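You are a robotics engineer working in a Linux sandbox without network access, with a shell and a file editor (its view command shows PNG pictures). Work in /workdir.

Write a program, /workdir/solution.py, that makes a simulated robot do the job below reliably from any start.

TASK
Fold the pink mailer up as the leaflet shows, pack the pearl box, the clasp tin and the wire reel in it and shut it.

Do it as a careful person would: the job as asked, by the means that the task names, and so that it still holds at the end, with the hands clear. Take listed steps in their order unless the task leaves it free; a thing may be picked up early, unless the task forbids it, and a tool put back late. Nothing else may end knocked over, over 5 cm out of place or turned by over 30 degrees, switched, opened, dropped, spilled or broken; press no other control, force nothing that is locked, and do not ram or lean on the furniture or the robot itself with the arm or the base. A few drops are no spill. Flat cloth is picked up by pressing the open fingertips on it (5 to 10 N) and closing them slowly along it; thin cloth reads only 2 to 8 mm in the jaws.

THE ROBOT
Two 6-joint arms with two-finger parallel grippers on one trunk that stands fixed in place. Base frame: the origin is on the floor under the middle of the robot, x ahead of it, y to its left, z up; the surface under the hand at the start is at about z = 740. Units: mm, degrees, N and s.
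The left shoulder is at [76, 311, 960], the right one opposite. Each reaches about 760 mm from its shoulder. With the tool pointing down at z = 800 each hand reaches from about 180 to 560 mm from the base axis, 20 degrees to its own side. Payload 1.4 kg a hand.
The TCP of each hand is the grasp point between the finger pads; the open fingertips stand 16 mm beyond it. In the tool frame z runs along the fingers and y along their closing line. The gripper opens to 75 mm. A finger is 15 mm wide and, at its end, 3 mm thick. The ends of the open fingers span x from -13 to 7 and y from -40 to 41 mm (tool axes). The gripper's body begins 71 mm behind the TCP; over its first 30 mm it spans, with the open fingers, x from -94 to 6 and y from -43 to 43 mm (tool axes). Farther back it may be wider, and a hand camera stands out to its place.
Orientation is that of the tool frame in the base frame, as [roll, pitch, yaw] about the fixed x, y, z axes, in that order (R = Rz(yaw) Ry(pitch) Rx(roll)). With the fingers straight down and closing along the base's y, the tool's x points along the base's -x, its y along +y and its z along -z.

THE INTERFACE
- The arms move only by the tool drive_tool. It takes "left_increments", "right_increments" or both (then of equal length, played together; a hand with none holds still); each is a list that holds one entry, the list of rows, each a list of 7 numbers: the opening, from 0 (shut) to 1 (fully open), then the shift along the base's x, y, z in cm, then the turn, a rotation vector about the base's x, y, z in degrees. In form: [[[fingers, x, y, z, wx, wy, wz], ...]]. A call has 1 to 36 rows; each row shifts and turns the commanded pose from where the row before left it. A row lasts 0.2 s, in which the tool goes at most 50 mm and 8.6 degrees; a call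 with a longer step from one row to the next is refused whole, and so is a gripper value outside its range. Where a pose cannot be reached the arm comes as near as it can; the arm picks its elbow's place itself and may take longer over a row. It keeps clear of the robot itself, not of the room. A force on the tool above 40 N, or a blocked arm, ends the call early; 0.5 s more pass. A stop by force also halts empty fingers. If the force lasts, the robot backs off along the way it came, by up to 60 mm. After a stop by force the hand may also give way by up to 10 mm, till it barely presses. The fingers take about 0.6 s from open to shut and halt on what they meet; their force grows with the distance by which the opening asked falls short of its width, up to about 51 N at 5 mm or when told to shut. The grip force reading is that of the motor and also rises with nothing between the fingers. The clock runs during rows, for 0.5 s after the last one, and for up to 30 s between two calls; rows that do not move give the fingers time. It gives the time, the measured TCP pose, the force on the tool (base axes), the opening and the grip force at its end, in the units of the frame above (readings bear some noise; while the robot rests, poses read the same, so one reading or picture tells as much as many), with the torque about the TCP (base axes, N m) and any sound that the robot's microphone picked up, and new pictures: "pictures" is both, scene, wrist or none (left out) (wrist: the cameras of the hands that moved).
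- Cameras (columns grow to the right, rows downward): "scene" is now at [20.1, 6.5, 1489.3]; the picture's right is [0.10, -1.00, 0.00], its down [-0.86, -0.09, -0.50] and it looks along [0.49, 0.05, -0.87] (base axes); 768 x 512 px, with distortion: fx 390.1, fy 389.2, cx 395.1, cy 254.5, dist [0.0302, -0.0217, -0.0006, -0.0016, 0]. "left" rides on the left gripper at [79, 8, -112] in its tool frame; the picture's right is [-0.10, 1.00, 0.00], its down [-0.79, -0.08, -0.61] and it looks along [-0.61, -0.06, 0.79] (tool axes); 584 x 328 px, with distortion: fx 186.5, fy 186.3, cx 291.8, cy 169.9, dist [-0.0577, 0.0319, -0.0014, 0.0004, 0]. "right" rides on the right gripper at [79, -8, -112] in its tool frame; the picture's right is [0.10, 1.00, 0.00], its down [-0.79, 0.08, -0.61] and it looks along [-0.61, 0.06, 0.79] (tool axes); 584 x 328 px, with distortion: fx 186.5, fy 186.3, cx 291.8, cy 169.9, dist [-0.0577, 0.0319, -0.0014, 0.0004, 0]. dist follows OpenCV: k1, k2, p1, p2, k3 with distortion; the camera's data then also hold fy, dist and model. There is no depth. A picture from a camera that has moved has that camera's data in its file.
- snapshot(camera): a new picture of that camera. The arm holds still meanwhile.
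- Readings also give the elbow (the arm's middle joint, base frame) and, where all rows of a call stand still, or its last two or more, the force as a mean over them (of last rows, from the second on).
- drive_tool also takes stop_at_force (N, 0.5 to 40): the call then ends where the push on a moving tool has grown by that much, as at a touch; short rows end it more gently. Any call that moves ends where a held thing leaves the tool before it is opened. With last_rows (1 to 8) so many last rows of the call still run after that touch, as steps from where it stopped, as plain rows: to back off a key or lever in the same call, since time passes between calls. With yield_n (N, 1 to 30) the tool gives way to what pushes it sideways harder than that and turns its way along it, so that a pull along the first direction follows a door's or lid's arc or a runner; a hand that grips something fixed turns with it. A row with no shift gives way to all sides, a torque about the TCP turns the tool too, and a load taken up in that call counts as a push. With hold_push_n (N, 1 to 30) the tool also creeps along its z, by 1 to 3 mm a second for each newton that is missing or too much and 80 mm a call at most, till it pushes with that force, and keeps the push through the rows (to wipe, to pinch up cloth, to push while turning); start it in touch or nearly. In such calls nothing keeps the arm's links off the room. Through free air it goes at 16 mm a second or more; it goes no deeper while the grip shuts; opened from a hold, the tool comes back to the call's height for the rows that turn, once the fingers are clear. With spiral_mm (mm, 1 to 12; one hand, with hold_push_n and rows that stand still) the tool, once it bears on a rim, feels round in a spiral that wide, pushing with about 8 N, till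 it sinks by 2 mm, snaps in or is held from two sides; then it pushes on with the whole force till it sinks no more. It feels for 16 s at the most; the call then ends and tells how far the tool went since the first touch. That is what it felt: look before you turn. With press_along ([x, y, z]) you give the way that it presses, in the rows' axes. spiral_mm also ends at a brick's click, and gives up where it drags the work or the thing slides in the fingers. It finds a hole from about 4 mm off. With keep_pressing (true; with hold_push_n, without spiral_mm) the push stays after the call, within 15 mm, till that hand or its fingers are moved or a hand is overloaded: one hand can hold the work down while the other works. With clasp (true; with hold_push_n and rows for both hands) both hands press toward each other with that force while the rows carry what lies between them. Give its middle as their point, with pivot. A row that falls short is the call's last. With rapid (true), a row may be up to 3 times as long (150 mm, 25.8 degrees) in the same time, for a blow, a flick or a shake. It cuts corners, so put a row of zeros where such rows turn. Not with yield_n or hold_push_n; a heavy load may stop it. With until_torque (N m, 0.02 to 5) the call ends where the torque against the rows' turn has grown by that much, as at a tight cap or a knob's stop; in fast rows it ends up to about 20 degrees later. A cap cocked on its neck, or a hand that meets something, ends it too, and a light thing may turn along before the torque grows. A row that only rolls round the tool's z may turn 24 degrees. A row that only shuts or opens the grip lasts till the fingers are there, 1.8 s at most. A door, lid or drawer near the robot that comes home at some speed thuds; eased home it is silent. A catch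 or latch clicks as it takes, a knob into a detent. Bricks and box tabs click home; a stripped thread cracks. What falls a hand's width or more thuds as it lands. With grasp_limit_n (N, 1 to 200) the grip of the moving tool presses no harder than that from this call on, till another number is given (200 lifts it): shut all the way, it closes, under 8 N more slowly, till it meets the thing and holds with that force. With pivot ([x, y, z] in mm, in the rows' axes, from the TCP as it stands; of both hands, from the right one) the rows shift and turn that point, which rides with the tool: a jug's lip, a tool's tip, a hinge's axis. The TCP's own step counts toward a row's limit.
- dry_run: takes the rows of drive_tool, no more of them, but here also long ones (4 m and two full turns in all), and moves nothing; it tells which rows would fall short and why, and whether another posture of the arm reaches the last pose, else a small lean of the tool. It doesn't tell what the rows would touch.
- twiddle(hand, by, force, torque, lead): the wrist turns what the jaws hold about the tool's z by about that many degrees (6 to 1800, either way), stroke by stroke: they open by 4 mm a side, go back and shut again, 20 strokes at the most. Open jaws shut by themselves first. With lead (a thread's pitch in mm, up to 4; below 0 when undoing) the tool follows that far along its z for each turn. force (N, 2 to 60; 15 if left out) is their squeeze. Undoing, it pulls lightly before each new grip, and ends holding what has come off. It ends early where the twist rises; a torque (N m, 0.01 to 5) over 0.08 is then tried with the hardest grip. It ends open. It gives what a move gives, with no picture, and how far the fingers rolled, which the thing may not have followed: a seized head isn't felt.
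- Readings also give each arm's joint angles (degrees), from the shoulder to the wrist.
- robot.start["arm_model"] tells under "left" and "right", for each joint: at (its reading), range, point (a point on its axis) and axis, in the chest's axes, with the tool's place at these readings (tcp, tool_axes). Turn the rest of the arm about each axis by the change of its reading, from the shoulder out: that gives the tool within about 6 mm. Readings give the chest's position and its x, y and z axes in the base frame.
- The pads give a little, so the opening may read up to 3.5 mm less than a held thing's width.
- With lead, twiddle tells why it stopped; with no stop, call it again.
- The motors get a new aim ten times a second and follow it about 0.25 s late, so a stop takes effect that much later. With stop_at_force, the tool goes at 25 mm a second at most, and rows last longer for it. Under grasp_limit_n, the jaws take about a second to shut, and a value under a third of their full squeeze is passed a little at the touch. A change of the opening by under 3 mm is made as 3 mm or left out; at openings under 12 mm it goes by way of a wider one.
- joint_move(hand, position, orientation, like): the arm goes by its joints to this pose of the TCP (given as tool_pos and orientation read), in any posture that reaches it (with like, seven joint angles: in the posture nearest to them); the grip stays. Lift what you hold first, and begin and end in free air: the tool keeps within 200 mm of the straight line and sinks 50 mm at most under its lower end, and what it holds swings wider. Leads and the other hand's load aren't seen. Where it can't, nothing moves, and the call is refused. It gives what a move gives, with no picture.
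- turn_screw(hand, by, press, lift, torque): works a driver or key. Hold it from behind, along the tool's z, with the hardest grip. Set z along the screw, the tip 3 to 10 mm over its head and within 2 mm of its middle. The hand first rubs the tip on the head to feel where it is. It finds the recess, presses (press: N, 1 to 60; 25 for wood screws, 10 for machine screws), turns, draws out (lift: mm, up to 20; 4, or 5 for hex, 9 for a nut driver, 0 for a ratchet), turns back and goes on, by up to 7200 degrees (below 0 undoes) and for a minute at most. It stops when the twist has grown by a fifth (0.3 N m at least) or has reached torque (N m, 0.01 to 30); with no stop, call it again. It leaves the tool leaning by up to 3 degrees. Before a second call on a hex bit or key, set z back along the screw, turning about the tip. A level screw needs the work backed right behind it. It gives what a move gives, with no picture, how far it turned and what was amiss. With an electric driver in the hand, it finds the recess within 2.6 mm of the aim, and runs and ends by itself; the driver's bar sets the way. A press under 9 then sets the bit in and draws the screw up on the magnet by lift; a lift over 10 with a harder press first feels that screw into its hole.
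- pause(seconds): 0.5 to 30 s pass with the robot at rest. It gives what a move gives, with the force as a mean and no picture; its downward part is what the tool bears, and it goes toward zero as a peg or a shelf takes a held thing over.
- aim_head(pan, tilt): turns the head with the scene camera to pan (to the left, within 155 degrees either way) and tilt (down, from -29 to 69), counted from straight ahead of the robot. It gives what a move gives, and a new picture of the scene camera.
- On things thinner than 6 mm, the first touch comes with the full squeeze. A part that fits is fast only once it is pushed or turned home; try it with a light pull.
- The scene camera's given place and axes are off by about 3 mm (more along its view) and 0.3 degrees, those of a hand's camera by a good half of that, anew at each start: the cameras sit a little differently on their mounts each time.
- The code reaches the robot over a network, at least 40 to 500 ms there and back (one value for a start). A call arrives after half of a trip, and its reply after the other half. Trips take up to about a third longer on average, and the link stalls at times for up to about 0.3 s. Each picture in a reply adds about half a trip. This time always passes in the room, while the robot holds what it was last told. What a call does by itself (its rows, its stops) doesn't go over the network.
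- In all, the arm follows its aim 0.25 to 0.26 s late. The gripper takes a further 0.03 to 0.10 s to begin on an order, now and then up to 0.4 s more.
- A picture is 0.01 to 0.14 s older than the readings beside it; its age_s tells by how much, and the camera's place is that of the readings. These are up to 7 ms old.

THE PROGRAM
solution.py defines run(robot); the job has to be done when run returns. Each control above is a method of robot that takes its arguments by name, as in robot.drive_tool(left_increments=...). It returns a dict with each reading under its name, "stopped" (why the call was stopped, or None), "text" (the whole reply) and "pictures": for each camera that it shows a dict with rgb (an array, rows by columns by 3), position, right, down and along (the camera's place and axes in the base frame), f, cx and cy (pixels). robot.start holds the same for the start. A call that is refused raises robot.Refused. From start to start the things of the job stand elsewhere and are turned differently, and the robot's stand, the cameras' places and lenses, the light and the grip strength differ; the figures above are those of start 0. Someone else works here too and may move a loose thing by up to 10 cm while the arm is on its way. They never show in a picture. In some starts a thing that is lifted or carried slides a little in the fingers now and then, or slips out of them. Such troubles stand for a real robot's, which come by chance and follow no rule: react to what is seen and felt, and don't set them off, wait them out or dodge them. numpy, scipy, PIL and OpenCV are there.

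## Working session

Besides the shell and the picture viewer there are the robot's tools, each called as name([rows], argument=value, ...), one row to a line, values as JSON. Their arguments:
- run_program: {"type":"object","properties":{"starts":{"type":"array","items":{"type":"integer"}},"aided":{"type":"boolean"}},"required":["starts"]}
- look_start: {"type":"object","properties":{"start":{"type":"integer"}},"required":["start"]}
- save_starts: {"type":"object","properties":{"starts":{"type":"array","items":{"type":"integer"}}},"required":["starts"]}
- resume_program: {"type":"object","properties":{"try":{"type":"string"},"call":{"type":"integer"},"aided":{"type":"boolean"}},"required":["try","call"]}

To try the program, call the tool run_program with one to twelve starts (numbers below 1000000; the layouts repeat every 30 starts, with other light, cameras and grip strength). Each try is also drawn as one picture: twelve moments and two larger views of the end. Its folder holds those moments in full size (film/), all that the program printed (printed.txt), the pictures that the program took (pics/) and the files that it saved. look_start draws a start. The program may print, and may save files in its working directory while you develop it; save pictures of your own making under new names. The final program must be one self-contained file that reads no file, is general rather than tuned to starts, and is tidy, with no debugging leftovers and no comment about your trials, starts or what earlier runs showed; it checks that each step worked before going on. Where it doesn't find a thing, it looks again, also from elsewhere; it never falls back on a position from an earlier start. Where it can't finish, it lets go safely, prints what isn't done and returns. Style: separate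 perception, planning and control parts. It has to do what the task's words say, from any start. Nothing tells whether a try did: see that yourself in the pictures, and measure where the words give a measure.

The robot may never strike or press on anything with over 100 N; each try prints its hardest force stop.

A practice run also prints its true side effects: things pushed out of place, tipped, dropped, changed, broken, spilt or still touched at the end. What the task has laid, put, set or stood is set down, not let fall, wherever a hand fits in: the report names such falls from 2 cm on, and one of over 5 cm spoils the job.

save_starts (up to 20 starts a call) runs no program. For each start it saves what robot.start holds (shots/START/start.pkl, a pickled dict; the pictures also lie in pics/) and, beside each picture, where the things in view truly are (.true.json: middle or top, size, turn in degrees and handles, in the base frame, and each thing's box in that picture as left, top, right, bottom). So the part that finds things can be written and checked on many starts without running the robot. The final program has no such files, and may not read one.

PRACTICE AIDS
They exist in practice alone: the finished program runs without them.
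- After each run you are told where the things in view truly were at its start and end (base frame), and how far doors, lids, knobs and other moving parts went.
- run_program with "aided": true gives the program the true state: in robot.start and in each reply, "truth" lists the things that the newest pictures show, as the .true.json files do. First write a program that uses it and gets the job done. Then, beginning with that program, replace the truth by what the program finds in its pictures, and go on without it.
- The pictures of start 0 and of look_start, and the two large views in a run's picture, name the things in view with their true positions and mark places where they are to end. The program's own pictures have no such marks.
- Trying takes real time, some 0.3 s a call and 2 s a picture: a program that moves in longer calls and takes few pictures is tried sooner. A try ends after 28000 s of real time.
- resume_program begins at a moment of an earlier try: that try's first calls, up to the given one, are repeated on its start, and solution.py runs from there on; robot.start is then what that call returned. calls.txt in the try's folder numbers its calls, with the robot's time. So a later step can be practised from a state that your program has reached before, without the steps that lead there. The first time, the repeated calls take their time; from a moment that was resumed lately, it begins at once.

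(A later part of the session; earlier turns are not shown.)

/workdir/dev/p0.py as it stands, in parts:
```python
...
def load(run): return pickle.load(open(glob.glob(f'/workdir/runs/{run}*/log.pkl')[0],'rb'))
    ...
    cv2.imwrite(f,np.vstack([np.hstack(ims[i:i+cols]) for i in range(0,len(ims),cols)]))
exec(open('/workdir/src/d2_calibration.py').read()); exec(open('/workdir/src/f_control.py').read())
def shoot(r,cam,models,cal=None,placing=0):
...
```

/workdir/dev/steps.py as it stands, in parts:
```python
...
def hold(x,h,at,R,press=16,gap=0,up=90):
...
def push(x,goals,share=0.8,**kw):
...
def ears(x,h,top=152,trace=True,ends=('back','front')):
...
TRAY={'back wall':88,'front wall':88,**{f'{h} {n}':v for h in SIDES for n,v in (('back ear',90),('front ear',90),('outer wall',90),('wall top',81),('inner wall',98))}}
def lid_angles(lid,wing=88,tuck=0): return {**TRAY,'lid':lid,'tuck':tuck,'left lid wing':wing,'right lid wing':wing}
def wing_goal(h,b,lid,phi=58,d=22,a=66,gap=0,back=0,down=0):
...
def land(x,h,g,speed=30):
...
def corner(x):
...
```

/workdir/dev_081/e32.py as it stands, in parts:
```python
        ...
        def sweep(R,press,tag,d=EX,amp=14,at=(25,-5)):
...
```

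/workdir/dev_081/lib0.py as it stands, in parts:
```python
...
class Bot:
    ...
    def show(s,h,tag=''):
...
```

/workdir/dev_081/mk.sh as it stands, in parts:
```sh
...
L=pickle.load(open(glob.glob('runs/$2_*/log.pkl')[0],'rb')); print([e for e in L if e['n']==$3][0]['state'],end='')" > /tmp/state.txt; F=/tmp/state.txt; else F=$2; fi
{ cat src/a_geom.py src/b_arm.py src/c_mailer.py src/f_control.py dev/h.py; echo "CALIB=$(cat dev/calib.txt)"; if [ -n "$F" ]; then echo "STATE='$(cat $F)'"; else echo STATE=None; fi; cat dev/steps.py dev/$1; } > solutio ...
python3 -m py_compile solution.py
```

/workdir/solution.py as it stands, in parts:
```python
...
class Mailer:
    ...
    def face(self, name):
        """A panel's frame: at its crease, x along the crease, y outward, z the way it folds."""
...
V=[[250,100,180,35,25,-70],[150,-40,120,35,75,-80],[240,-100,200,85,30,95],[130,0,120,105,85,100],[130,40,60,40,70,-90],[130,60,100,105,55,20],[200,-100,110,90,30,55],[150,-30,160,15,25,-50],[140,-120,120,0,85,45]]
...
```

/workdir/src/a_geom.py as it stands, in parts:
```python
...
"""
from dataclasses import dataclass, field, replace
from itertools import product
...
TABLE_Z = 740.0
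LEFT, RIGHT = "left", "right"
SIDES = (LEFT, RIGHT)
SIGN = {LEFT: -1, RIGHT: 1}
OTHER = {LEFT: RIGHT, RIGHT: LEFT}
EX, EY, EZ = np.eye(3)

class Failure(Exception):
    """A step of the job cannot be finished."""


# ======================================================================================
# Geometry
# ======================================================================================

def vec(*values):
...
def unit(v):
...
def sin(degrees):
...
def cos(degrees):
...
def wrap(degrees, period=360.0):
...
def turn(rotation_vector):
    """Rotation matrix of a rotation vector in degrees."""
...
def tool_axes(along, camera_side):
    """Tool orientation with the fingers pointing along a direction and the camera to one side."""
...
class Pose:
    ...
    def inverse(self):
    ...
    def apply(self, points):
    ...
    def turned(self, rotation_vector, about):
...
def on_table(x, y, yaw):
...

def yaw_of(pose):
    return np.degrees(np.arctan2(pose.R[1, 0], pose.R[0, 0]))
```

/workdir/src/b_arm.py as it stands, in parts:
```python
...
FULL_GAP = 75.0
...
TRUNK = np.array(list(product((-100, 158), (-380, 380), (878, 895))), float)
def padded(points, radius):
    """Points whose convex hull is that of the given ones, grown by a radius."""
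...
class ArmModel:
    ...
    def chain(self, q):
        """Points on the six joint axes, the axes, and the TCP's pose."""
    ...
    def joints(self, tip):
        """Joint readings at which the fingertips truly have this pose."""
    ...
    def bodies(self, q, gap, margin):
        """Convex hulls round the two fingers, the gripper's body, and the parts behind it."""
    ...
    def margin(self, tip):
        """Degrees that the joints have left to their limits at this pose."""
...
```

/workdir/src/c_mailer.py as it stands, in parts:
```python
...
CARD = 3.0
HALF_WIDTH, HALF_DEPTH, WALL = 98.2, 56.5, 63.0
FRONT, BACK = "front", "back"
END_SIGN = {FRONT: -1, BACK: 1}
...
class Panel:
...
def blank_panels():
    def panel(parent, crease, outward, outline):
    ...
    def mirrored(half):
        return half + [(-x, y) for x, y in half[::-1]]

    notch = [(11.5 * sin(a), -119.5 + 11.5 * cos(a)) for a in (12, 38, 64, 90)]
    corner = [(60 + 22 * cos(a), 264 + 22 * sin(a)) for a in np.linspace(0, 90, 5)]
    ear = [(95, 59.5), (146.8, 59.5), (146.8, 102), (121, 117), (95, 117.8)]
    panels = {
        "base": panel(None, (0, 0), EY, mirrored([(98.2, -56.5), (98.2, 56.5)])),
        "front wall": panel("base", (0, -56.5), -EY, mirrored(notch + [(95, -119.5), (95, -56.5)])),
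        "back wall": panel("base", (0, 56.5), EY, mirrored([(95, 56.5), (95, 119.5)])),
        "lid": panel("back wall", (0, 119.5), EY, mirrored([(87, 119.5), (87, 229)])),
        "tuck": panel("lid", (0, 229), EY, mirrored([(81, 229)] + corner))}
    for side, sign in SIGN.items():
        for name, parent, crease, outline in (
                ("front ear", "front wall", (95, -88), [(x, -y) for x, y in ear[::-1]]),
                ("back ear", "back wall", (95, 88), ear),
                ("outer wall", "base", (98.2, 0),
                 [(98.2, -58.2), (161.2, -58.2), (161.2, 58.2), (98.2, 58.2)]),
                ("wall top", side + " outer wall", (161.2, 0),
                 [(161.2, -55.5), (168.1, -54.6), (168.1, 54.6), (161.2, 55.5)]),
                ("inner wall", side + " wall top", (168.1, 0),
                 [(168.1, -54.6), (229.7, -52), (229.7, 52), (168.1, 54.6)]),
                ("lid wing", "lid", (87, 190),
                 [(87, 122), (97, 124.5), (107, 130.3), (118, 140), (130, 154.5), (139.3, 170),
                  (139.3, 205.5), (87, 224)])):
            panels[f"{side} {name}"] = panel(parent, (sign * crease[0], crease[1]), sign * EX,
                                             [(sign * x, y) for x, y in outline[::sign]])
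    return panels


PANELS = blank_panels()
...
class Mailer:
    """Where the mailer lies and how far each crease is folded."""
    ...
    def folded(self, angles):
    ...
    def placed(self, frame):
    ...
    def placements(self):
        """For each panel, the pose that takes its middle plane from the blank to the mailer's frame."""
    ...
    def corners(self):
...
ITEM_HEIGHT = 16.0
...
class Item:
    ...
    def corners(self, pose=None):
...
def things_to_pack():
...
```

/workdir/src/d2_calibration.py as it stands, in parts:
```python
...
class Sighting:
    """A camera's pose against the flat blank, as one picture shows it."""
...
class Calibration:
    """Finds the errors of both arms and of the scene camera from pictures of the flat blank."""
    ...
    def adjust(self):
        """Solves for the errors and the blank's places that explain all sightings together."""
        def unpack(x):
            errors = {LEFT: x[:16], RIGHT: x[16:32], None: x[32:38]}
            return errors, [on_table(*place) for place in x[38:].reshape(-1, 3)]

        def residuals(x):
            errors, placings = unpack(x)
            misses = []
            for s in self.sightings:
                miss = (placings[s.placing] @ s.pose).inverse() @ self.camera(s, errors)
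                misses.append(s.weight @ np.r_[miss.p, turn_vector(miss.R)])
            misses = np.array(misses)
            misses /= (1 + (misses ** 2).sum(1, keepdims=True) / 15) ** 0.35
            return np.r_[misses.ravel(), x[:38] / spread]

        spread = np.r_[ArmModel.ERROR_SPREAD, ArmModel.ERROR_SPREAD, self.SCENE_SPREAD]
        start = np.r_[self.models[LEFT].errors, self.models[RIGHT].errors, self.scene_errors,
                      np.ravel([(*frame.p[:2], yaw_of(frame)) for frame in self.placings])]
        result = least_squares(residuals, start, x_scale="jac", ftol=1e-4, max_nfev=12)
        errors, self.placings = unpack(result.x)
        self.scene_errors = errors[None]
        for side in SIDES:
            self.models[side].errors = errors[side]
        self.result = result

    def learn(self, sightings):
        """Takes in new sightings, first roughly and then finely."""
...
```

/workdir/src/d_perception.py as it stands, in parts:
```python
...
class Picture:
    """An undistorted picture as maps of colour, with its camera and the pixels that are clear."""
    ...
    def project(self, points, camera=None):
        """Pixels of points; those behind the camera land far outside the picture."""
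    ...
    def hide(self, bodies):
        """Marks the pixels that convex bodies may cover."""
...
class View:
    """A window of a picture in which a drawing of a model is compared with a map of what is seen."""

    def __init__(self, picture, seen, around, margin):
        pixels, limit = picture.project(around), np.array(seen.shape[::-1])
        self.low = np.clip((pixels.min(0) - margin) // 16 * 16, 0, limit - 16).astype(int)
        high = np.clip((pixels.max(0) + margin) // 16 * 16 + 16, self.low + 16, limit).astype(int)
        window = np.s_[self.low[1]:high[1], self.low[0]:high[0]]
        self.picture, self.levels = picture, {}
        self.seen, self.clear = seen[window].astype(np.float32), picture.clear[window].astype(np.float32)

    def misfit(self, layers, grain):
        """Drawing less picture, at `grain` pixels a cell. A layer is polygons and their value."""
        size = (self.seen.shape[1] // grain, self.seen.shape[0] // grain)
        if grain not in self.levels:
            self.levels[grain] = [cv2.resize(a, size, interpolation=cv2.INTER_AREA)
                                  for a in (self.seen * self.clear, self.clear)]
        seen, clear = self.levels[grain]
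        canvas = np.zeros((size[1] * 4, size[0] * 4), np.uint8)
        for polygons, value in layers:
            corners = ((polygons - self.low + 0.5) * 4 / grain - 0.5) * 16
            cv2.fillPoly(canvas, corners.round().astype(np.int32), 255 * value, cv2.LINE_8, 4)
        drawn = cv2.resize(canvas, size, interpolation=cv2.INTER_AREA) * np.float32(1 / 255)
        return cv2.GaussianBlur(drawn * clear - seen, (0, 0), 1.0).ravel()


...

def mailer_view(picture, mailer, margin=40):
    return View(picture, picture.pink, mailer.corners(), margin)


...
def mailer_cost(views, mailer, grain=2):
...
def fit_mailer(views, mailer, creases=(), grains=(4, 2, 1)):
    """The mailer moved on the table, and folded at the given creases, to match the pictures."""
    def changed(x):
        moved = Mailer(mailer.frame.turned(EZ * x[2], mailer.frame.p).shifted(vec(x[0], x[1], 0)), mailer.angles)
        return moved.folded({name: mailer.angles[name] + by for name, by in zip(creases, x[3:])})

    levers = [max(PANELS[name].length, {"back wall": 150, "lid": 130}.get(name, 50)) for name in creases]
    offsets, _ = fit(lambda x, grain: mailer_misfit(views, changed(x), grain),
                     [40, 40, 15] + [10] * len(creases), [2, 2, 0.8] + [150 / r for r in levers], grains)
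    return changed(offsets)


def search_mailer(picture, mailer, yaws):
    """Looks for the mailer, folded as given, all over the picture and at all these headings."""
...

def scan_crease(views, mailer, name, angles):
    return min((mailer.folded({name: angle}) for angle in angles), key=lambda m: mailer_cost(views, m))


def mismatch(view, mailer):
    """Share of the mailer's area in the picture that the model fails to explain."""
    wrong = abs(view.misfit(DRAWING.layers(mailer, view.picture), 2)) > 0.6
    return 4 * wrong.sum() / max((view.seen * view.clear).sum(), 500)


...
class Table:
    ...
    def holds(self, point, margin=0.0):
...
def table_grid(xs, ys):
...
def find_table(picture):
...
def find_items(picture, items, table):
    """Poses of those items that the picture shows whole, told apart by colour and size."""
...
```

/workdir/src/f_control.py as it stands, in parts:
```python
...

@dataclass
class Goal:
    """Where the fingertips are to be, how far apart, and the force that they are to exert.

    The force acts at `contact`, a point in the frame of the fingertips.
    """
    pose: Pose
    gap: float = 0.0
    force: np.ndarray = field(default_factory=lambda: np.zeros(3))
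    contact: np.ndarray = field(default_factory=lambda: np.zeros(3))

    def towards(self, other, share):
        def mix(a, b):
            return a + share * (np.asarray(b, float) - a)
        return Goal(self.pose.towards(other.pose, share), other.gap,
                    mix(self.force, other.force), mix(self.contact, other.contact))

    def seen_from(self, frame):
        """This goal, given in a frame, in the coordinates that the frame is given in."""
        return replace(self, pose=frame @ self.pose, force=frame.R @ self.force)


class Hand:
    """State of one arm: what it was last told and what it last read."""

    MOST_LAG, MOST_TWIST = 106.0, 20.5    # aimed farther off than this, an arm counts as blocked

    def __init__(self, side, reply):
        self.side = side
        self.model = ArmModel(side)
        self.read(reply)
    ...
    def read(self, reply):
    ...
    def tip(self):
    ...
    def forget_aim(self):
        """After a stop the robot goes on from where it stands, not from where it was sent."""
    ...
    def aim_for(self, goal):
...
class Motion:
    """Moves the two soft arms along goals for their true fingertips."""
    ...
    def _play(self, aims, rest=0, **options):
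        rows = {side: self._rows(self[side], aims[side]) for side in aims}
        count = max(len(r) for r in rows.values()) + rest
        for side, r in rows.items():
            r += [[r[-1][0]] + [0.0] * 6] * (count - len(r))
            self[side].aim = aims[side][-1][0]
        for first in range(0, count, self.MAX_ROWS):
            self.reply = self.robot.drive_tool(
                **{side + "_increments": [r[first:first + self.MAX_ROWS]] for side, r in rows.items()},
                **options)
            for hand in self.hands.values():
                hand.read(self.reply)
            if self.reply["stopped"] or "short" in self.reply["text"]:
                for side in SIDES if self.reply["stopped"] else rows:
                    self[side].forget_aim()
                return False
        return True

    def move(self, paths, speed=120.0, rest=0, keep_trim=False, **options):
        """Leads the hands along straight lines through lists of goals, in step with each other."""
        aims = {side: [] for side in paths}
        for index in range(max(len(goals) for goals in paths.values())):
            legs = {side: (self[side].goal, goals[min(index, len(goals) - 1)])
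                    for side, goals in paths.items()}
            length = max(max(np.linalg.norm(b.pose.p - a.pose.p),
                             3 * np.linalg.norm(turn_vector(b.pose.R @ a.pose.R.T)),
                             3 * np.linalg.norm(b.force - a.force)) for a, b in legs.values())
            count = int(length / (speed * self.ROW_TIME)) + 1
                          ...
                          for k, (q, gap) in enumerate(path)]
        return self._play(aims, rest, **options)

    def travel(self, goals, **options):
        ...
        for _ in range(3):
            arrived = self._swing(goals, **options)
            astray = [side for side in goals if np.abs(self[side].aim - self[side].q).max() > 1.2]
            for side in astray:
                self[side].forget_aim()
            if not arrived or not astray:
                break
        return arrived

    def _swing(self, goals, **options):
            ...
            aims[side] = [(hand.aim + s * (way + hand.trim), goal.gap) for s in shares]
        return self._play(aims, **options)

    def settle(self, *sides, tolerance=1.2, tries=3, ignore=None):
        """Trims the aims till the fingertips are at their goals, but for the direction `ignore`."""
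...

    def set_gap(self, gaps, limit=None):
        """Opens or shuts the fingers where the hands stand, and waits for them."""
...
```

```bash
cd /workdir; cp -r src src_v0; cat > src/e_planning.py <<'E'
# ======================================================================================
# Planning: goals for the fingertips, in the mailer's frame unless said otherwise
# ======================================================================================

@dataclass
class Goal:
    """Where the fingertips are to be, how far apart, and the force that they are to exert.

    The force acts at `contact`, a point in the frame of the fingertips.
    """
    pose: Pose
    gap: float = 0.0
    force: np.ndarray = field(default_factory=lambda: np.zeros(3))
    contact: np.ndarray = field(default_factory=lambda: np.zeros(3))

    def towards(self, other, share):
        return Goal(self.pose.towards(other.pose, share), other.gap,
                    self.force + share * (other.force - self.force),
                    self.contact + share * (other.contact - self.contact))

    def seen_from(self, frame):
        """This goal, given in a frame, in the coordinates that the frame is given in."""
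        return replace(self, pose=frame @ self.pose, force=frame.R @ self.force)

    def shifted(self, x=0.0, y=0.0, z=0.0):
        return Goal(self.pose.shifted(vec(x, y, z)), self.gap)

    def backed(self, distance):
        return self.shifted(*-distance * self.pose.R[:, 2])

    def opened(self, gap):
        return Goal(self.pose, gap)

    def pushing(self, force):
        return replace(self, force=force)


def slant(side, azimuth, elevation, roll=0.0):
    """Tool orientation for work on the mailer.

    The fingers point towards the lid at azimuth 0 and inward from the hand's own side at 90,
    and elevation tips them down. At roll 0 the jaws close level, with the camera underneath.
    """
    ahead = vec(-SIGN[side] * sin(azimuth), cos(azimuth), 0)
    beside = vec(-SIGN[side] * cos(azimuth), -sin(azimuth), 0)
    below = -ahead * sin(elevation) - EZ * cos(elevation)
    return tool_axes(ahead * cos(elevation) - EZ * sin(elevation), below * cos(roll) + beside * sin(roll))


def reach(side, outward, y, z, *angles):
    """A goal so far out on the hand's own side, with the tool slanted by the angles."""
    return Goal(Pose(vec(SIGN[side] * outward, y, z), slant(side, *angles)))


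def bearing_down(axes, press, lean=0.1):
    """A downward force that leans a little along the fingers, so that they do not slide back."""
    return press * (lean * unit(axes[:, 2] * vec(1, 1, 0)) - EZ)


def panel_pose(name, angles):
    return Mailer(None).folded(angles).placements()[name]


def crease_moment(name, angle, rest=0.0, set_share=0.6):
    """Moment (N mm) to hold a crease that rested at `rest` and takes a set as it is bent farther."""
    width = np.ptp(PANELS[name].outline @ PANELS[name].axis)
    return 0.026 * width * max(0, angle - max(rest, set_share * (angle - 12)))


# ---- Places to wait and to look from ------------------------------------------------

WORK_PLACE = on_table(440, 0, -90)
FIRST_VIEWS = [(250, 100, 180, 35, 25, -70), (150, -40, 120, 35, 75, -80),
               (240, -100, 200, 85, 30, 95), (130, 0, 120, 105, 85, 100)]
CLOSE_VIEWS = [(130, 40, 60, 40, 70, -90), (130, 60, 100, 105, 55, 20), (200, -100, 110, 90, 30, 55),
               (150, -30, 160, 15, 25, -50), (140, -120, 120, 0, 85, 45)]


def clear_of_table(side):
    """In the robot's frame: high up and out of the scene camera's way."""
    return Goal(Pose(vec(255, -470 * SIGN[side], 985), tool_axes(-EZ, -EX)))


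def gate(side):
    """In the robot's frame: beside the standing lid, with the hand camera on the box."""
    return reach(side, 200, -50, 190, 75, 45).seen_from(WORK_PLACE)


def viewpoint(side, view):
    """In the robot's frame: a pose from which the hand camera sees the flat blank."""
    return reach(side, *view).opened(FULL_GAP).seen_from(on_table(410, 0, -90))


# ---- Sliding the blank on the table -------------------------------------------------

SLIDE_SPOTS = {f"{side} {name}": vec(SIGN[side] * x, y, CARD) for side in SIDES for name, x, y in
               (("front ear", 120, -88), ("back ear", 120, 88), ("outer wall", 130, 0), ("lid wing", 110, 185))}


def front_wall_place(table):
    """Here the table lies under the whole of the front wall."""
    return on_table(max(395, table.edge + 140), 0, -90)


WING_PLACE, FLAT_PLACE = on_table(400, -100, -102), on_table(395, 0, -90)


def short_of_leaflet(mailer, frame, table):
    """The frame, drawn towards the robot as far as the mailer needs to stay clear of the leaflet."""
    return frame.shifted(-EX * max(0, mailer.placed(frame).corners()[:, 0].max() - table.leaflet + 16))


def slide_frames(mailer, target, table, share=1.0, count=6):
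    """The mailer's frames along a share of its way to a target."""
    middle, start = vec(0, 50, 0), mailer.frame
    frames = [start]
    for s in np.linspace(0, share, count)[1:]:
        R = start.towards(target, s).R
        frame = Pose((1 - s) * start.apply(middle) + s * target.apply(middle) - R @ middle, R)
        frames.append(short_of_leaflet(mailer, frame, table))
    return frames


def heading_from(model, point):
    return np.degrees(np.arctan2(point[1] - model.foot[1], point[0] - model.foot[0]))


def pointing(heading, elevation):
    ahead = vec(cos(heading), sin(heading), 0)
    return tool_axes(ahead * cos(elevation) - EZ * sin(elevation), -ahead)


def ease(model, pose):
    """How comfortably an arm takes a pose: clear of its joint limits and of the robot's trunk."""
    q = model.joints(pose)
    nearest = min(pose.apply(vec(76, 0, -127))[0], model.chain(q)[0][4][0])
    return min(model.margin(pose), q[2] - 40, (nearest - 180) / 3)


def slide_tracks(model, spots, frames, table):
    """The tracks that one hand can follow with a spot of the blank, as (elevation, poses)."""
    for spot in spots:
        points = np.array([frame.apply(spot) for frame in frames])
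        if max(table.edge + 45, 285) < points[:, 0].min() and points[:, 0].max() < table.leaflet - 90:
            for elevation in (88, 80, 72, 64):
                poses = [Pose(p, pointing(heading_from(model, points.mean(0)), elevation)) for p in points]
                if min(ease(model, pose) for pose in poses) > 12:
                    yield elevation, poses
                    break


def plan_slide(models, mailer, target, table):
    """In the robot's frame: poses of two fingertips that drag the blank as far as they can, or None."""
    poses = mailer.placements()
    spots = [spot for name, spot in SLIDE_SPOTS.items() if poses[name].apply(spot)[2] < 3 * CARD]
    for share in (1, 0.8, 0.65, 0.5, 0.4, 0.3, 0.2):
        frames = slide_frames(mailer, target, table, share)
        pairs = [(min(left_elevation, right_elevation) + 0.1 * min(np.linalg.norm(left[0].p - right[0].p), 300),
                  {LEFT: left, RIGHT: right})
                 for (left_elevation, left), (right_elevation, right)
                 in product(*(list(slide_tracks(models[side], spots, frames, table)) for side in SIDES))
                 if min(a.p[1] - b.p[1] for a, b in zip(left, right)) > 170]
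        if pairs:
            return max(pairs, key=lambda pair: pair[0])[1]
    return None


def dragging(poses, press=5.0, friction=0.7):
    """Goals that come down on the first pose and pull the card through the others."""
    ways = np.gradient([pose.p for pose in poses], axis=0)
    pulls = [press * (friction * way / max(np.linalg.norm(way), 1.5) - EZ) for way in ways]
    return [Goal(poses[0]).shifted(z=-1), Goal(poses[0], 0, -press * EZ)] + [
        Goal(pose, 0, pull) for pose, pull in zip(poses, pulls)]


# ---- Raising a flat flap ------------------------------------------------------------

class Pinch:
    """One fingertip bears on the card behind a crease, and the other swings the flap's edge up."""

    PRESS, BEHIND, SWING = 17.0, 7.0, (8, 16, 25, 34, 44)

    def __init__(self, side, name, spot, azimuth, elevation):
        self.side, self.name, self.panel = side, name, PANELS[name]
        self.span = self.panel.length + self.BEHIND
        gap = min(FULL_GAP, self.span + 8)
        middle = vec(*spot, 0) + self.panel.outward * (gap / 2 - self.BEHIND)
        upright = Goal(Pose(middle, slant(side, azimuth, elevation)), gap)
        self.hover = upright.shifted(z=75)
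        self.start = Goal(upright.pose.turned(-3 * self.panel.axis, middle), gap)
        self.inner = EY * np.sign(self.start.pose.R[:, 1] @ -self.panel.outward)
        self.force = bearing_down(upright.pose.R, self.PRESS, 0.15)

    def landing(self):
        finger = self.inner * self.start.gap / 2
        return [replace(self.start, contact=finger), replace(self.start, force=self.force, contact=0.6 * finger)]

    def pivot(self, tip):
        """Where the inner fingertip bears, once the hand has landed."""
        return vec(*Pose(tip.p, self.start.pose.R).apply(self.inner * self.start.gap / 2)[:2], 2)

    def swung(self, pivot, angle, width, load=1.0, share=1.0):
        R, finger = turn(self.panel.axis * angle) @ self.start.pose.R, self.inner * width / 2
        return Goal(Pose(pivot - R @ finger, R), 0, load * (self.force - 3 * self.panel.outward), share * finger)

    def release(self, pivot, width, gap):
        eased = self.swung(pivot, 0.7 * self.SWING[-1], width, 0.25)
        free = eased.opened(gap)
        return [eased, free.shifted(z=2), free.shifted(z=5), free.backed(30).shifted(z=10), self.hover.opened(gap)]


FRONT_PINCH = Pinch(RIGHT, "front wall", (40, -56.5), 90, 65)
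WING_PINCH = Pinch(RIGHT, "right lid wing", (87, 190), 0, 56)
HEM_PINCHES = [Pinch(side, side + " inner wall", (168.1 * SIGN[side], 0), 0, 68) for side in SIDES]


# ---- Holding the base down ----------------------------------------------------------

@dataclass
class Hold:
    """A hand's hold on the mailer, and the way by which it comes and goes."""
    side: str
    goal: Goal
    way: list


def floor_hold(side, outward, y, angles, way):
    """Shut fingertips that press on the base; the way is given as offsets from them."""
    spot = reach(side, outward, y, CARD, *angles)
    return Hold(side, spot.pushing(bearing_down(spot.pose.R, 15)),
                [spot.shifted(SIGN[side] * out, back, up) for out, back, up in way + [(0, 0, 6)]])


LIFT_HOLD = floor_hold(LEFT, -10, -10, (25, 58, -70), [(0, -15, 77)])
BACK_HOLD = floor_hold(LEFT, 0, -14, (0, 35, -90), [(0, 0, 77)])
FRONT_HOLD = floor_hold(LEFT, 78, 25, (77, 51, -25), [(40, -25, 110), (5, -5, 50)])
SIDE_HOLDS = {side: floor_hold(side, 58, -9, (14, 62, 12), [(10, -30, 110), (0, -5, 50)]) for side in SIDES}


def bracing(hold, push):
    """The holding hand's goal while the other one pushes: it takes up what friction does not."""
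    level, down = push.force * vec(1, 1, 0), max(0, -push.force[2])
    size = max(np.linalg.norm(level), 1e-6)
    return hold.goal.pushing(hold.goal.force * max(0.65, 1 - down / 30)
                             - 0.8 * level * max(0, size - 0.35 * down) / size)


# ---- Back and front walls -----------------------------------------------------------

def under_lid(radius, angle, outward, azimuth, elevation, lift=0.0):
    """The right fingertips at polar coordinates about the back wall's crease."""
    goal = reach(RIGHT, outward, HALF_DEPTH + radius * cos(angle), CARD / 2 + radius * sin(angle),
                 azimuth, elevation, 90)
    return goal.pushing(lift * vec(0, -sin(angle), cos(angle)))


LID_ENTRY = [under_lid(133, 3.3, 160, 70, 30), under_lid(133, 3.3, 114, 70, 30, 0.3)]
LID_LIFT = [under_lid(*stage) for stage in ((133, 12, 108, 70, 26, 0.6), (128, 24, 100, 74, 18, 1.0),
                                            (114, 36, 94, 80, 14, 1.6), (104, 46, 92, 86, 14, 2.2),
                                            (102, 55, 92, 88, 15, 2.6))]
LID_EXIT = [under_lid(104, 46, 92, 86, 14, 0.8), under_lid(112, 28, 96, 80, 16), under_lid(112, 22, 180, 78, 20)]


def behind_back_wall(angle, rest):
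    stages = (10, 40, 62, 90, 102, 120, 135, 150)
    axes = slant(RIGHT, np.interp(angle, stages, (86, 86, 90, 96, 98, 104, 106, 106)),
                 np.interp(angle, stages, (21, 21, 21, 23, 26, 32, 38, 42)), 90)
    wall = panel_pose("back wall", {"back wall": angle})
    point = wall.apply(vec(70, HALF_DEPTH + 54, -4.5))
    point[2] = max(point[2], 6.5)
    moment = (crease_moment("back wall", angle, rest, 0.55) + 25 * cos(angle) * (angle > rest)
              + 18 * max(0, angle - 140))
    return Goal(Pose(point, axes), 0, wall.R @ vec(0, -0.14, 1) * moment / 54)


def before_front_wall(angle, rest):
    """The finger's flank wedges the wall's edge up, and its tip takes over on the face."""
    wall = panel_pose("front wall", {"front wall": angle})
    moment = crease_moment("front wall", angle, rest) + 25 * max(0, angle - 137)
    axes = slant(RIGHT, *vec(75, 64, -20) + vec(-25, -32, -55) * np.clip((angle - 45) / 105, 0, 1))
    if angle < 65:
        point = wall.apply(vec(-28, -HALF_DEPTH - WALL, -1.5)) + 14 * axes[:, 2] - 5.5 * EY
        point[2] = max(point[2], 7)
        force, contact = EY * moment / (WALL * max(sin(angle), 0.2)), -14 * EZ
    else:
        point, force, contact = wall.apply(vec(-28, -HALF_DEPTH - 50, -5)), wall.R[:, 2] * moment / 50, 0 * EZ
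    return Goal(Pose(point, axes), 0, force - 0.25 * force[1] * EX, contact)


def behind_ear(side, end, wall, angle, rest=0.0):
    name, stages = f"{side} {end} ear", (0, 45, 90, 120, 152)
    first, last = {BACK: (vec(88, 36, 60), vec(12, 42, 10)), FRONT: (vec(35, 42, -15), vec(88, 46, 5))}[end]
    ear = panel_pose(name, {end + " wall": wall, name: angle})
    height = np.interp(angle, stages, (10, 15, 24, 17, 10))
    force = ear.R[:, 2] * crease_moment(name, angle + 5, rest) / 43 * (angle > rest)
    force[2] += 0 if rest else np.interp(angle, stages, (0, 0.4, 0, -1.2, -1.8))
    return Goal(Pose(ear.apply(vec(SIGN[side] * 138, END_SIGN[end] * (HALF_DEPTH + height), -5)),
                     slant(side, *first + (last - first) * np.clip(angle / 152, 0, 1))), 0, force)


def righting(side, end, angle):
    """A fingertip on the outside of the front wall, or of the lid above the back wall."""
    outward, radius, angles = {BACK: (112, 125, (84, 36)), FRONT: (70, 45, (35, 48, -10))}[end]
    wall = panel_pose(end + " wall", {end + " wall": angle})
    point = wall.apply(vec(SIGN[side] * outward, END_SIGN[end] * (HALF_DEPTH + radius), -5))
    return Goal(Pose(point, slant(side, *angles)), 0, wall.R[:, 2] * 40 / radius * (angle > 85))


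def before_wing(side, angle):
    """A fingertip on the inner face of a wing of the standing lid."""
    wing = panel_pose(side + " lid wing", {"back wall": 87, side + " lid wing": angle})
    return Goal(Pose(wing.apply(vec(SIGN[side] * 127, 181.5, 5)), slant(side, 35, 40)))


# ---- Side walls ---------------------------------------------------------------------

# Outer wall's angle, angle of the two creases beyond it, the lower fingertip's distance from
# the last crease, gap, elevation, lean towards the lid, and the force outward and upward.
ROLL_STAGES = [(8, 24, 45, 0, 30, 0, 0, 0.4), (30, 37, 45, 0, 28, 0, -0.5, 0.2), (50, 44, 45, 0, 24, 4, -0.8, 0),
               (55, 48, 45, 30, 22, 6, -0.8, 0), (60, 54, 45, 60, 20, 8, -1, -0.3),
               (70, 75, 45, 60, 32, 18, -1.2, -1), (78, 100, 47, 56, 60, 30, -1.2, -1.5),
               (85, 125, 50, 50, 81, 30, -1.5, -2), (89, 150, 50, 36, 89, 30, -2, -2.5),
               (90, 166, 48, 22, 90, 30, -1, -2), (90, 180, 45, 20, 90, 30, 0, 0)]


def rolling(side, outer, bend, distance, gap, elevation, lean, outward, upward):
    """The jaws astride a side wall as it is rolled over its ears."""
    s, top = SIGN[side], max(0, bend - 18 * max(0, 1 - bend / 70)) / 2
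    inner = panel_pose(side + " inner wall",
                       {side + " outer wall": outer, side + " wall top": top, side + " inner wall": bend - top})
    axes = turn(EX * lean) @ slant(side, np.interp(elevation, (30, 70), (78, 90)), elevation, 90)
    across = axes[:, 1] * np.sign(axes[:, 1] @ vec(-s * sin(elevation), 0, cos(elevation)))
    point = inner.apply(vec(s * (168.1 + distance), -8, -CARD / 2))
    return Goal(Pose(point - across * (gap if bend < 180 else 10) / 2, axes), gap, vec(s * outward, 0, upward))


def roll_entry(side):
    return [reach(side, outward, -8, z, 78, 30, 90) for outward, z in ((255, 70), (245, 8), (217, 8))]


def on_wall_top(side, z, press=0.0):
    goal = reach(side, 94, -5, z, 40, 70)
    return goal.pushing(bearing_down(goal.pose.R, press))


def locked_side(side):
    return {f"{side} {name}": angle for name, angle in
            (("back ear", 90), ("front ear", 90), ("outer wall", 90), ("wall top", 81), ("inner wall", 98))}


# ---- The lid ------------------------------------------------------------------------

TRAY = {"back wall": 88, "front wall": 88, **locked_side(LEFT), **locked_side(RIGHT)}


def lid_lean(mailer):
    """How far the lid is lowered, as if the back wall stood as it does in TRAY."""
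    return mailer.angles["lid"] + mailer.angles["back wall"] - TRAY["back wall"]


def lid_poses(lean, tuck=0.0, wing=88.0):
    angles = {"lid": lean, "tuck": tuck, "left lid wing": wing, "right lid wing": wing}
    return Mailer(None).folded({**TRAY, **angles}).placements()


def front_wall_grip(side, gap=0.0):
    return reach(side, 38, -57, 40, 90, 55).opened(gap)


def curling(lean, tuck, gap=0.0, loaded=False):
    """The right jaws on the tuck's corner."""
    poses = lid_poses(lean, tuck)
    lid = poses["lid"]
    jaws = poses["tuck"] @ Pose(vec(62, 267, 0), tool_axes(-vec(sin(68), cos(68), 0), vec(-cos(68), sin(68), 0)))
    moment = 4.3 * (tuck - 0.6 * max(0, tuck - 12)) - 4.5 * (lean + 0.6 * max(0, -lean - 12))
    return Goal(jaws, gap, -lid.R[:, 2] * moment / 109.5 * loaded, jaws.inverse().apply(lid.apply(vec(10, 229, 0))))


def wing_grip(side, wing, lean, gap=0.0, down=0.0):
    s = SIGN[side]
    jaws = Pose(vec(s * 127, 193.5, 0), tool_axes(vec(-s, -1, 0), vec(s, -1, 0)))
    return Goal(lid_poses(lean, wing=wing)[side + " lid wing"] @ jaws, gap, -down * EZ)


def on_ridge(lean, tuck, down=0.0):
    """The right fingertips on the tuck, just beyond its crease."""
    point = lid_poses(lean, tuck)["tuck"].apply(vec(15, 237, -CARD / 2))
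    return Goal(Pose(point + 3 * EZ, slant(RIGHT, 85, 56)), 0, -down * EZ)


def astride_ridge(lean, tuck, down=0.0, wide=False):
    """The right jaws across the tuck's crease, one on the tuck and one on the lid."""
    poses = lid_poses(lean, tuck)
    front = poses["tuck"].apply(vec(10, 270, -CARD / 2))
    span = poses["lid"].apply(vec(10, 173, -CARD / 2)) - front
    gap, tilt = (74, -10) if wide else (np.linalg.norm(span), np.degrees(np.arctan2(span[2], span[1])))
    axes = turn(EX * tilt) @ slant(RIGHT, 90, 60)
    return Goal(Pose(front + vec(0, cos(tilt), sin(tilt)) * gap / 2 - 2 * axes[:, 2], axes), gap, -down * EZ)


def tucking(lean, tuck):
    """The jaws curl the tuck in behind the front wall while they lower the lid."""
    return [astride_ridge(lean + 3, tuck + 10, 1, True), astride_ridge(44, 86, 2, True)] + [
        astride_ridge(*stage) for stage in ((48, 94, 2.5), (50, 106, 3.5), (51, 120, 4), (59, 120, 4), (66, 117, 4))]


def on_lid(lean, down=0.0):
    point = lid_poses(lean)["lid"].apply(vec(0, 211.5, -CARD / 2))
    return Goal(Pose(point + 3 * EZ, slant(RIGHT, 70, 68)), 0, -down * EZ)


# ---- The things to be packed --------------------------------------------------------

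OPEN_GAP = 68.0


@dataclass
class Grasp:
    """In the robot's frame: a way to take an item, and how awkward it is."""
    pose: Pose
    elevation: float
    cost: float


def around_item(spot, axes, floor):
    """The fingertips' pose when the jaws are round the middle of an item."""
    return Pose(vec(spot[0], spot[1], floor + ITEM_HEIGHT / 2) + 5 * axes[:, 2], axes)


def packing_elevation(item):
    return 74 if item.round else 57


def plan_grasp(model, item, elevations=(90, 82, 74, 66, 57, 50, 45), leans=(0, -6, 6, -12, 12)):
    """The easiest grasp of an item as it lies, or None. The jaws square up a box that is askew."""
    if item.round:
        turns = [(heading_from(model, item.pose.p) + by, 0.05 * abs(by)) for by in range(-90, 91, 30)]
    else:
        turns = [(yaw_of(item.pose) + end + by, 0.9 * abs(by)) for end in (0, 180) for by in range(-24, 25, 12)]
    grasps = []
    for (heading, cost), elevation, lean in product(turns, elevations, leans):
        axes = turn(lean * vec(cos(heading), sin(heading), 0)) @ pointing(heading, elevation)
        pose = around_item(item.pose.p, axes, TABLE_Z + 0.45 * abs(lean))
        room = 8 + min(ease(model, pose), ease(model, pose.shifted(60 * EZ)))
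        if room > 0:
            cost += 2 * abs(lean) + 0.1 * abs(elevation - 70) + 2 * max(0, 15 - room)
            grasps.append(Grasp(pose, elevation, cost))
    return min(grasps, key=lambda grasp: grasp.cost, default=None)


def plan_packing_grasp(model, item):
    """A grasp that leaves the item level when the hand reaches into the box."""
    return plan_grasp(model, item, [packing_elevation(item)], [0])


def packing_hands(items):
    """The round things go to one end of the box each, and the other one between them."""
    round_ones = sorted((item for item in items if item.round), key=lambda item: -item.pose.p[1])
    return {**{item.name: LEFT if item.pose.p[1] > 0 else RIGHT for item in items},
            **{item.name: side for item, side in zip(round_ones, SIDES)}}


def packing_way(side, item):
    """The way into the box, past the standing lid, down to the item's place."""
    if item.round:
        axes = turn(EX * 11) @ slant(side, 90, packing_elevation(item))
        place = around_item((SIGN[side] * (item.width / 2 + 29), 2), axes, CARD + 4.4)
    else:
        place = around_item((0, 5), slant(side, 0, packing_elevation(item)), CARD)
    return [Goal(place).shifted(*offset) for offset in
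            ((SIGN[side] * 110, -50, 130), (0, -25, 95), (0, -6, 55), (0, 0, 18), (0, 0, 1))]


def working_area(mailer, table):
    """In the robot's frame: the part of the table that the mailer or a hand will sweep."""
    frames = slide_frames(mailer, front_wall_place(table), table, count=16) + [WING_PLACE, FLAT_PLACE, WORK_PLACE]
    points = [mailer.placed(frame).corners() for frame in frames]
    points.append(WORK_PLACE.apply(list(product((-365, 365), (-150, 110), [0]))))
    return cv2.convexHull(np.vstack(points)[:, :2].astype(np.float32))


def room_from(area, point):
    return -cv2.pointPolygonTest(area, (float(point[0]), float(point[1])), True)


def plan_parking(model, item, others, area, table):
    """In the robot's frame: the best spot outside the working area to set an item down, or None."""
    spots = []
    for spot in table_grid(np.arange(280, 620, 20.0), np.arange(-560, 561, 20.0)).reshape(-1, 3):
        room = min([room_from(area, spot) - 55] + [np.linalg.norm(spot - other.pose.p) - 95 for other in others])
        if room > 0 and table.holds(spot, 45):
            pose = around_item(spot, pointing(heading_from(model, spot), packing_elevation(item)), TABLE_Z)
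            comfort = min(ease(model, pose), ease(model, pose.shifted(60 * EZ)))
            if comfort > 4:
                spots.append((np.linalg.norm(spot - item.pose.p) - 8 * min(comfort, 16) - min(room, 25), spot))
    return min(spots, key=lambda entry: entry[0])[1] if spots else None


E
python3 - <<'E'
import re
s=open('/workdir/src/f_control.py').read()
a=s.index('@dataclass\nclass Goal'); b=s.index('class Hand:')
s=s[:a]+s[b:]
open('/workdir/src/f_control.py','w').write(s)
E
```

```text
(no output)
```

```bash
cd /workdir; python3 - <<'E'
def sub(f,a,b,n=1):
    s=open(f).read(); assert s.count(a)>=1,(f,a); open(f,'w').write(s.replace(a,b) if n==0 else s.replace(a,b,n))
P='src/e_planning.py'
sub(P,"crease_moment(name, angle + 5, rest) / 43 * (angle > rest)","crease_moment(name, angle, rest) / 43")
sub(P,", (90, 166, 48, 22, 90, 30, -1, -2), (90, 180, 45, 20, 90, 30, 0, 0)]",", (90, 166, 48, 22, 90, 30, -1, -2)]") if False else None
sub(P,"(90, 166, 48, 22, 90, 30, -1, -2), (90, 180, 45, 20, 90, 30, 0, 0)]","(90, 166, 48, 22, 90, 30, -1, -2)]")
sub(P,"across * (gap if bend < 180 else 10) / 2","across * gap / 2")
sub(P,'''def roll_entry(side):''','''def rolled(side):
    return rolling(side, 90, 180, 45, 10, 90, 30, 0, 0).opened(20)


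def roll_entry(side):''')
sub(P,'''    return [Goal(place).shifted(*offset) for offset in
            ((SIGN[side] * 110, -50, 130), (0, -25, 95), (0, -6, 55), (0, 0, 18), (0, 0, 1))]''',
'''    return [Goal(place).shifted(SIGN[side] * outward - place.p[0] * (outward > 0), y, z) for outward, y, z in
            ((250, -40, 60), (160, -35, 85), (0, -25, 85), (0, -6, 55), (0, 0, 18), (0, 0, 1))]''')
A='src/a_geom.py'
sub(A,'''class Failure(Exception):
    """A step of the job cannot be finished."""
''','''class Failure(Exception):
    """A step of the job cannot be finished."""


class Setback(Exception):
    """A move was cut short, or the work is not where it was; the step may be tried again."""
''')
sub(A,"from dataclasses import","from contextlib import suppress\nfrom dataclasses import")
C='src/f_control.py'
sub(C,'''                    self[side].forget_aim()
                return False
        return True
''','''                    self[side].forget_aim()
                raise Setback(self.reply["stopped"] or "a pose is out of reach")
''')
sub(C,"        return self._play(aims, rest, **options)","        self._play(aims, rest, **options)")
sub(C,'''            arrived = self._swing(goals, **options)
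''','''            self._swing(goals, **options)
''')
sub(C,'''            if not arrived or not astray:
                break
        return arrived
''','''            if not astray:
                return
''')
sub(C,"        return self._play(aims, **options)","        self._play(aims, **options)")
sub(C,'''    def set_gap(self''','''    def land(self, side, goal):
        """Goes the last bit from where the hand truly is, making up for its sag."""
        hand = self[side]
        hand.goal = replace(hand.goal, pose=hand.tip)
        hand.trim = hand.aim - hand.aim_for(hand.goal)
        self.move({side: [goal]}, speed=30, keep_trim=True)

    def set_gap(self''')
open(C,'a').write('''

class Hands:
    """Both hands at work on the mailer, with goals given in its frame."""

    def __init__(self, motion):
        self.motion, self.frame, self.hold = motion, WORK_PLACE, None

    def tip(self, side):
        return self.frame.inverse() @ self.motion[side].tip

    def move_both(self, paths, **options):
        self.motion.move({side: [goal.seen_from(self.frame) for goal in goals]
                          for side, goals in paths.items()}, **options)

    def move(self, side, goals, **options):
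        self.move_both({side: goals}, **options)

    def travel(self, goals):
        self.motion.travel({side: goal.seen_from(self.frame) for side, goal in goals.items()})

    def approach(self, side, way, tolerance=2.0):
        """Travels to the first goal of a way and follows the rest of it."""
        self.travel({side: way[0]})
        self.move(side, way[1:])
        self.motion.settle(side, tolerance=tolerance)

    def rest(self, place, sides=SIDES):
        """Takes to their resting places those hands that are not there yet."""
        goals = {side: place(side) for side in sides
                 if np.linalg.norm(self.motion[side].tip.p - place(side).pose.p) > 20}
        if goals:
            self.motion.travel(goals)

    def press_down(self, hold):
        """Lands the hand that hovers at the start of the hold's way."""
        self.move(hold.side, hold.way[1:])
        self.motion.settle(hold.side, tolerance=2)
        self.hold = hold
        self.move(hold.side, [hold.goal.shifted(z=-1), hold.goal], speed=80, keep_trim=True)

    def push(self, goals, **options):
        """Moves the free hand, with the holding one braced against its force."""
        side = self.hold.side
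        self.move_both({OTHER[side]: goals, side: [bracing(self.hold, goal) for goal in goals]}, **options)

    def let_go(self):
        hold, self.hold = self.hold, None
        slack = Goal(Pose(self.tip(hold.side).p, hold.goal.pose.R))
        self.move(hold.side, [slack, slack.opened(hold.way[-1].gap)], speed=100, rest=2)
        self.move(hold.side, hold.way[::-1], speed=100)

    def withdraw(self):
        """After a setback: eases off, draws the hands back the way that they point, and rests them."""
        holder = self.hold and self.hold.side
        for side in sorted(SIDES, key=lambda s: s == holder):
            hand = self.motion[side]
            slack = Goal(hand.tip, min(FULL_GAP, hand.gap + 14) * (hand.gap > 1))
            with suppress(Setback):
                if side == holder:
                    self.let_go()
                elif np.linalg.norm(slack.pose.p - self.frame.p) < 400:
                    self.motion.move({side: [slack]}, rest=2)
                    self.motion.move({side: [slack.backed(25).shifted(z=5), slack.backed(75).shifted(z=30)]})
            with suppress(Setback):
                self.rest(gate, [side])


''')
D='src/d_perception.py'
sub(D,'''    def __init__(self, picture, seen, around, margin):''','''    def __init__(self, picture, seen, around, margin, coarseness=1):''')
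sub(D,"        self.picture, self.levels = picture, {}","        self.picture, self.coarseness, self.levels = picture, coarseness, {}")
sub(D,'''        size = (self.seen.shape[1] // grain''','''        grain *= self.coarseness
        size = (self.seen.shape[1] // grain''')
sub(D,'''def mailer_view(picture, mailer, margin=40):
    return View(picture, picture.pink, mailer.corners(), margin)''','''def mailer_view(picture, mailer, margin=40, coarseness=1):
    return View(picture, picture.pink, mailer.corners(), margin, coarseness)''')
s=open(D).read(); a=s.index('def scan_crease'); b=s.index('def mismatch')
s=s[:a]+s[b:]
s=s.replace('''@dataclass
class Table:''','''def locate_mailer(picture, guesses, creases=()):
    """The guess that fits the picture best, sought farther afield if none fits well where it is."""
    views = [View(picture, picture.pink, np.vstack([guess.corners() for guess in guesses]), 100)]
    best = min((fit_mailer(views, guess, creases, (4, 2)) for guess in guesses), key=lambda m: mailer_cost(views, m))
    if mismatch(views[0], best) > 0.25:
        elsewhere = search_mailer(picture, best, range(0, 360, 30))
        if elsewhere and mailer_cost(views, elsewhere) < 0.8 * mailer_cost(views, best):
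            return elsewhere
    return best


def measure_creases(views, mailer, creases):
    """The mailer with these creases at the angles that the pictures show."""
    for name in creases:
        guess = mailer.angles[name]
        mailer = min((mailer.folded({name: angle}) for angle in np.r_[guess, -16:125:7]),
                     key=lambda m: mailer_cost(views, m) + ((m.angles[name] - guess) / 12) ** 2)
    return fit_mailer(views, mailer, creases, (2, 1))


def has_moved(picture, mailer):
    views = [mailer_view(picture, mailer)]
    seen = fit_mailer(views, mailer, grains=(8, 4, 2))
    return (apart(seen.frame, mailer.frame) > 8
            and mailer_cost(views, seen) < 0.8 * mailer_cost(views, mailer) - 30)


@dataclass
class Table:''')
open(D,'w').write(s)
sub(A,'''def yaw_of(pose):
    return np.degrees(np.arctan2(pose.R[1, 0], pose.R[0, 0]))
''','''def yaw_of(pose):
    return np.degrees(np.arctan2(pose.R[1, 0], pose.R[0, 0]))


def apart(a, b):
    """How far two poses on the table differ, with a degree counting as 2.5 mm."""
    return np.hypot(np.linalg.norm(a.p - b.p), 2.5 * wrap(yaw_of(a) - yaw_of(b)))
''')
K='src/d2_calibration.py'
sub(K,"        self.result = result\n","")
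open(K,'a').write('''
''')
E
cat > src/d3_eyes.py <<'E'
class Eyes:
    """Takes the pictures, and keeps what they have shown of the table, the mailer and the items."""

    SCENE, TILT = "scene", 55

    def __init__(self, robot, hands):
        self.robot, self.hands = robot, hands
        self.calibration = Calibration({side: hand.model for side, hand in hands.items()})
        self.table = self.mailer = self.backdrop = None
        self.items = things_to_pack()

    def turn_head(self, pan=0):
        self.robot.aim_head(pan=pan, tilt=self.TILT)

    def sight(self, camera, reply=None):
        """A picture, placed as the calibration has it, with the robot's own parts masked."""
        picture = Picture((reply or self.robot.snapshot(camera=camera))["pictures"][camera])
        placing = len(self.calibration.placings)
        if camera == self.SCENE:
            sighting = Sighting(None, None, picture.camera, picture, placing)
            picture.hide([TRUNK])
        else:
            hand = self.hands[camera]
            sighting = Sighting(camera, hand.q, hand.tcp.inverse() @ picture.camera, picture, placing)
        picture.camera = self.calibration.camera(sighting)
        for side, hand in self.hands.items():
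            picture.hide(hand.model.bodies(hand.q, hand.gap, 3)[:3] if side == camera
                         else hand.model.bodies(hand.q, hand.gap, 8))
        return sighting

    def mailer_sight(self, camera, reply=None):
        """As sight, with the items and the leaflet's pink drawings masked as well."""
        sighting = self.sight(camera, reply)
        sighting.picture.hide([padded(item.corners(), 4) for item in self.items if item.pose])
        if camera == self.SCENE:
            sighting.picture.clear[self.backdrop] = 0
        return sighting

    def survey(self):
        """Finds the table and the flat blank; says whether the blank is in view."""
        picture = self.sight(self.SCENE).picture
        self.table = find_table(picture)
        foot = picture.project(vec(self.table.leaflet + 5, 0, TABLE_Z))[1]
        pink = cv2.dilate((picture.pink > 0.3).astype(np.uint8), np.ones((5, 5), np.uint8)) > 0
        self.backdrop = pink & (np.arange(len(pink)) < foot)[:, None]
        picture.clear[self.backdrop] = 0
        self.mailer = search_mailer(picture, Mailer(None), range(0, 360, 30))
        return self.mailer is not None and mismatch(mailer_view(picture, self.mailer), self.mailer) < 0.2

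    def calibrate(self, sightings):
        """Learns from sightings of the blank where it now lies."""
        self.calibration.placings.append(self.mailer.frame)
        self.calibration.learn(sightings)
        self.mailer = self.mailer.placed(self.calibration.placings[-1])

    def look(self, expected=None, cameras=()):
        """Finds the mailer again, and measures the creases for which new angles are expected."""
        scene, creases = self.mailer_sight(self.SCENE).picture, list(expected or ())
        guesses = [self.mailer.folded(expected), self.mailer] if expected else [self.mailer]
        mailer = locate_mailer(scene, guesses, creases)
        views = [mailer_view(scene, mailer)]
        if creases:
            close = [mailer_view(self.mailer_sight(side).picture, mailer, 100, 2) for side in cameras]
            mailer = measure_creases(views + close, mailer, creases)
        self.mailer = fit_mailer(views, mailer, grains=(2, 1))

    def mailer_has_moved(self):
        return has_moved(self.mailer_sight(self.SCENE).picture, self.mailer)

    def spot(self, camera, items):
        """Notes where a new picture shows the items; gives back those that it does not show."""
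        poses = find_items(self.sight(camera).picture, items, self.table)
        for item in items:
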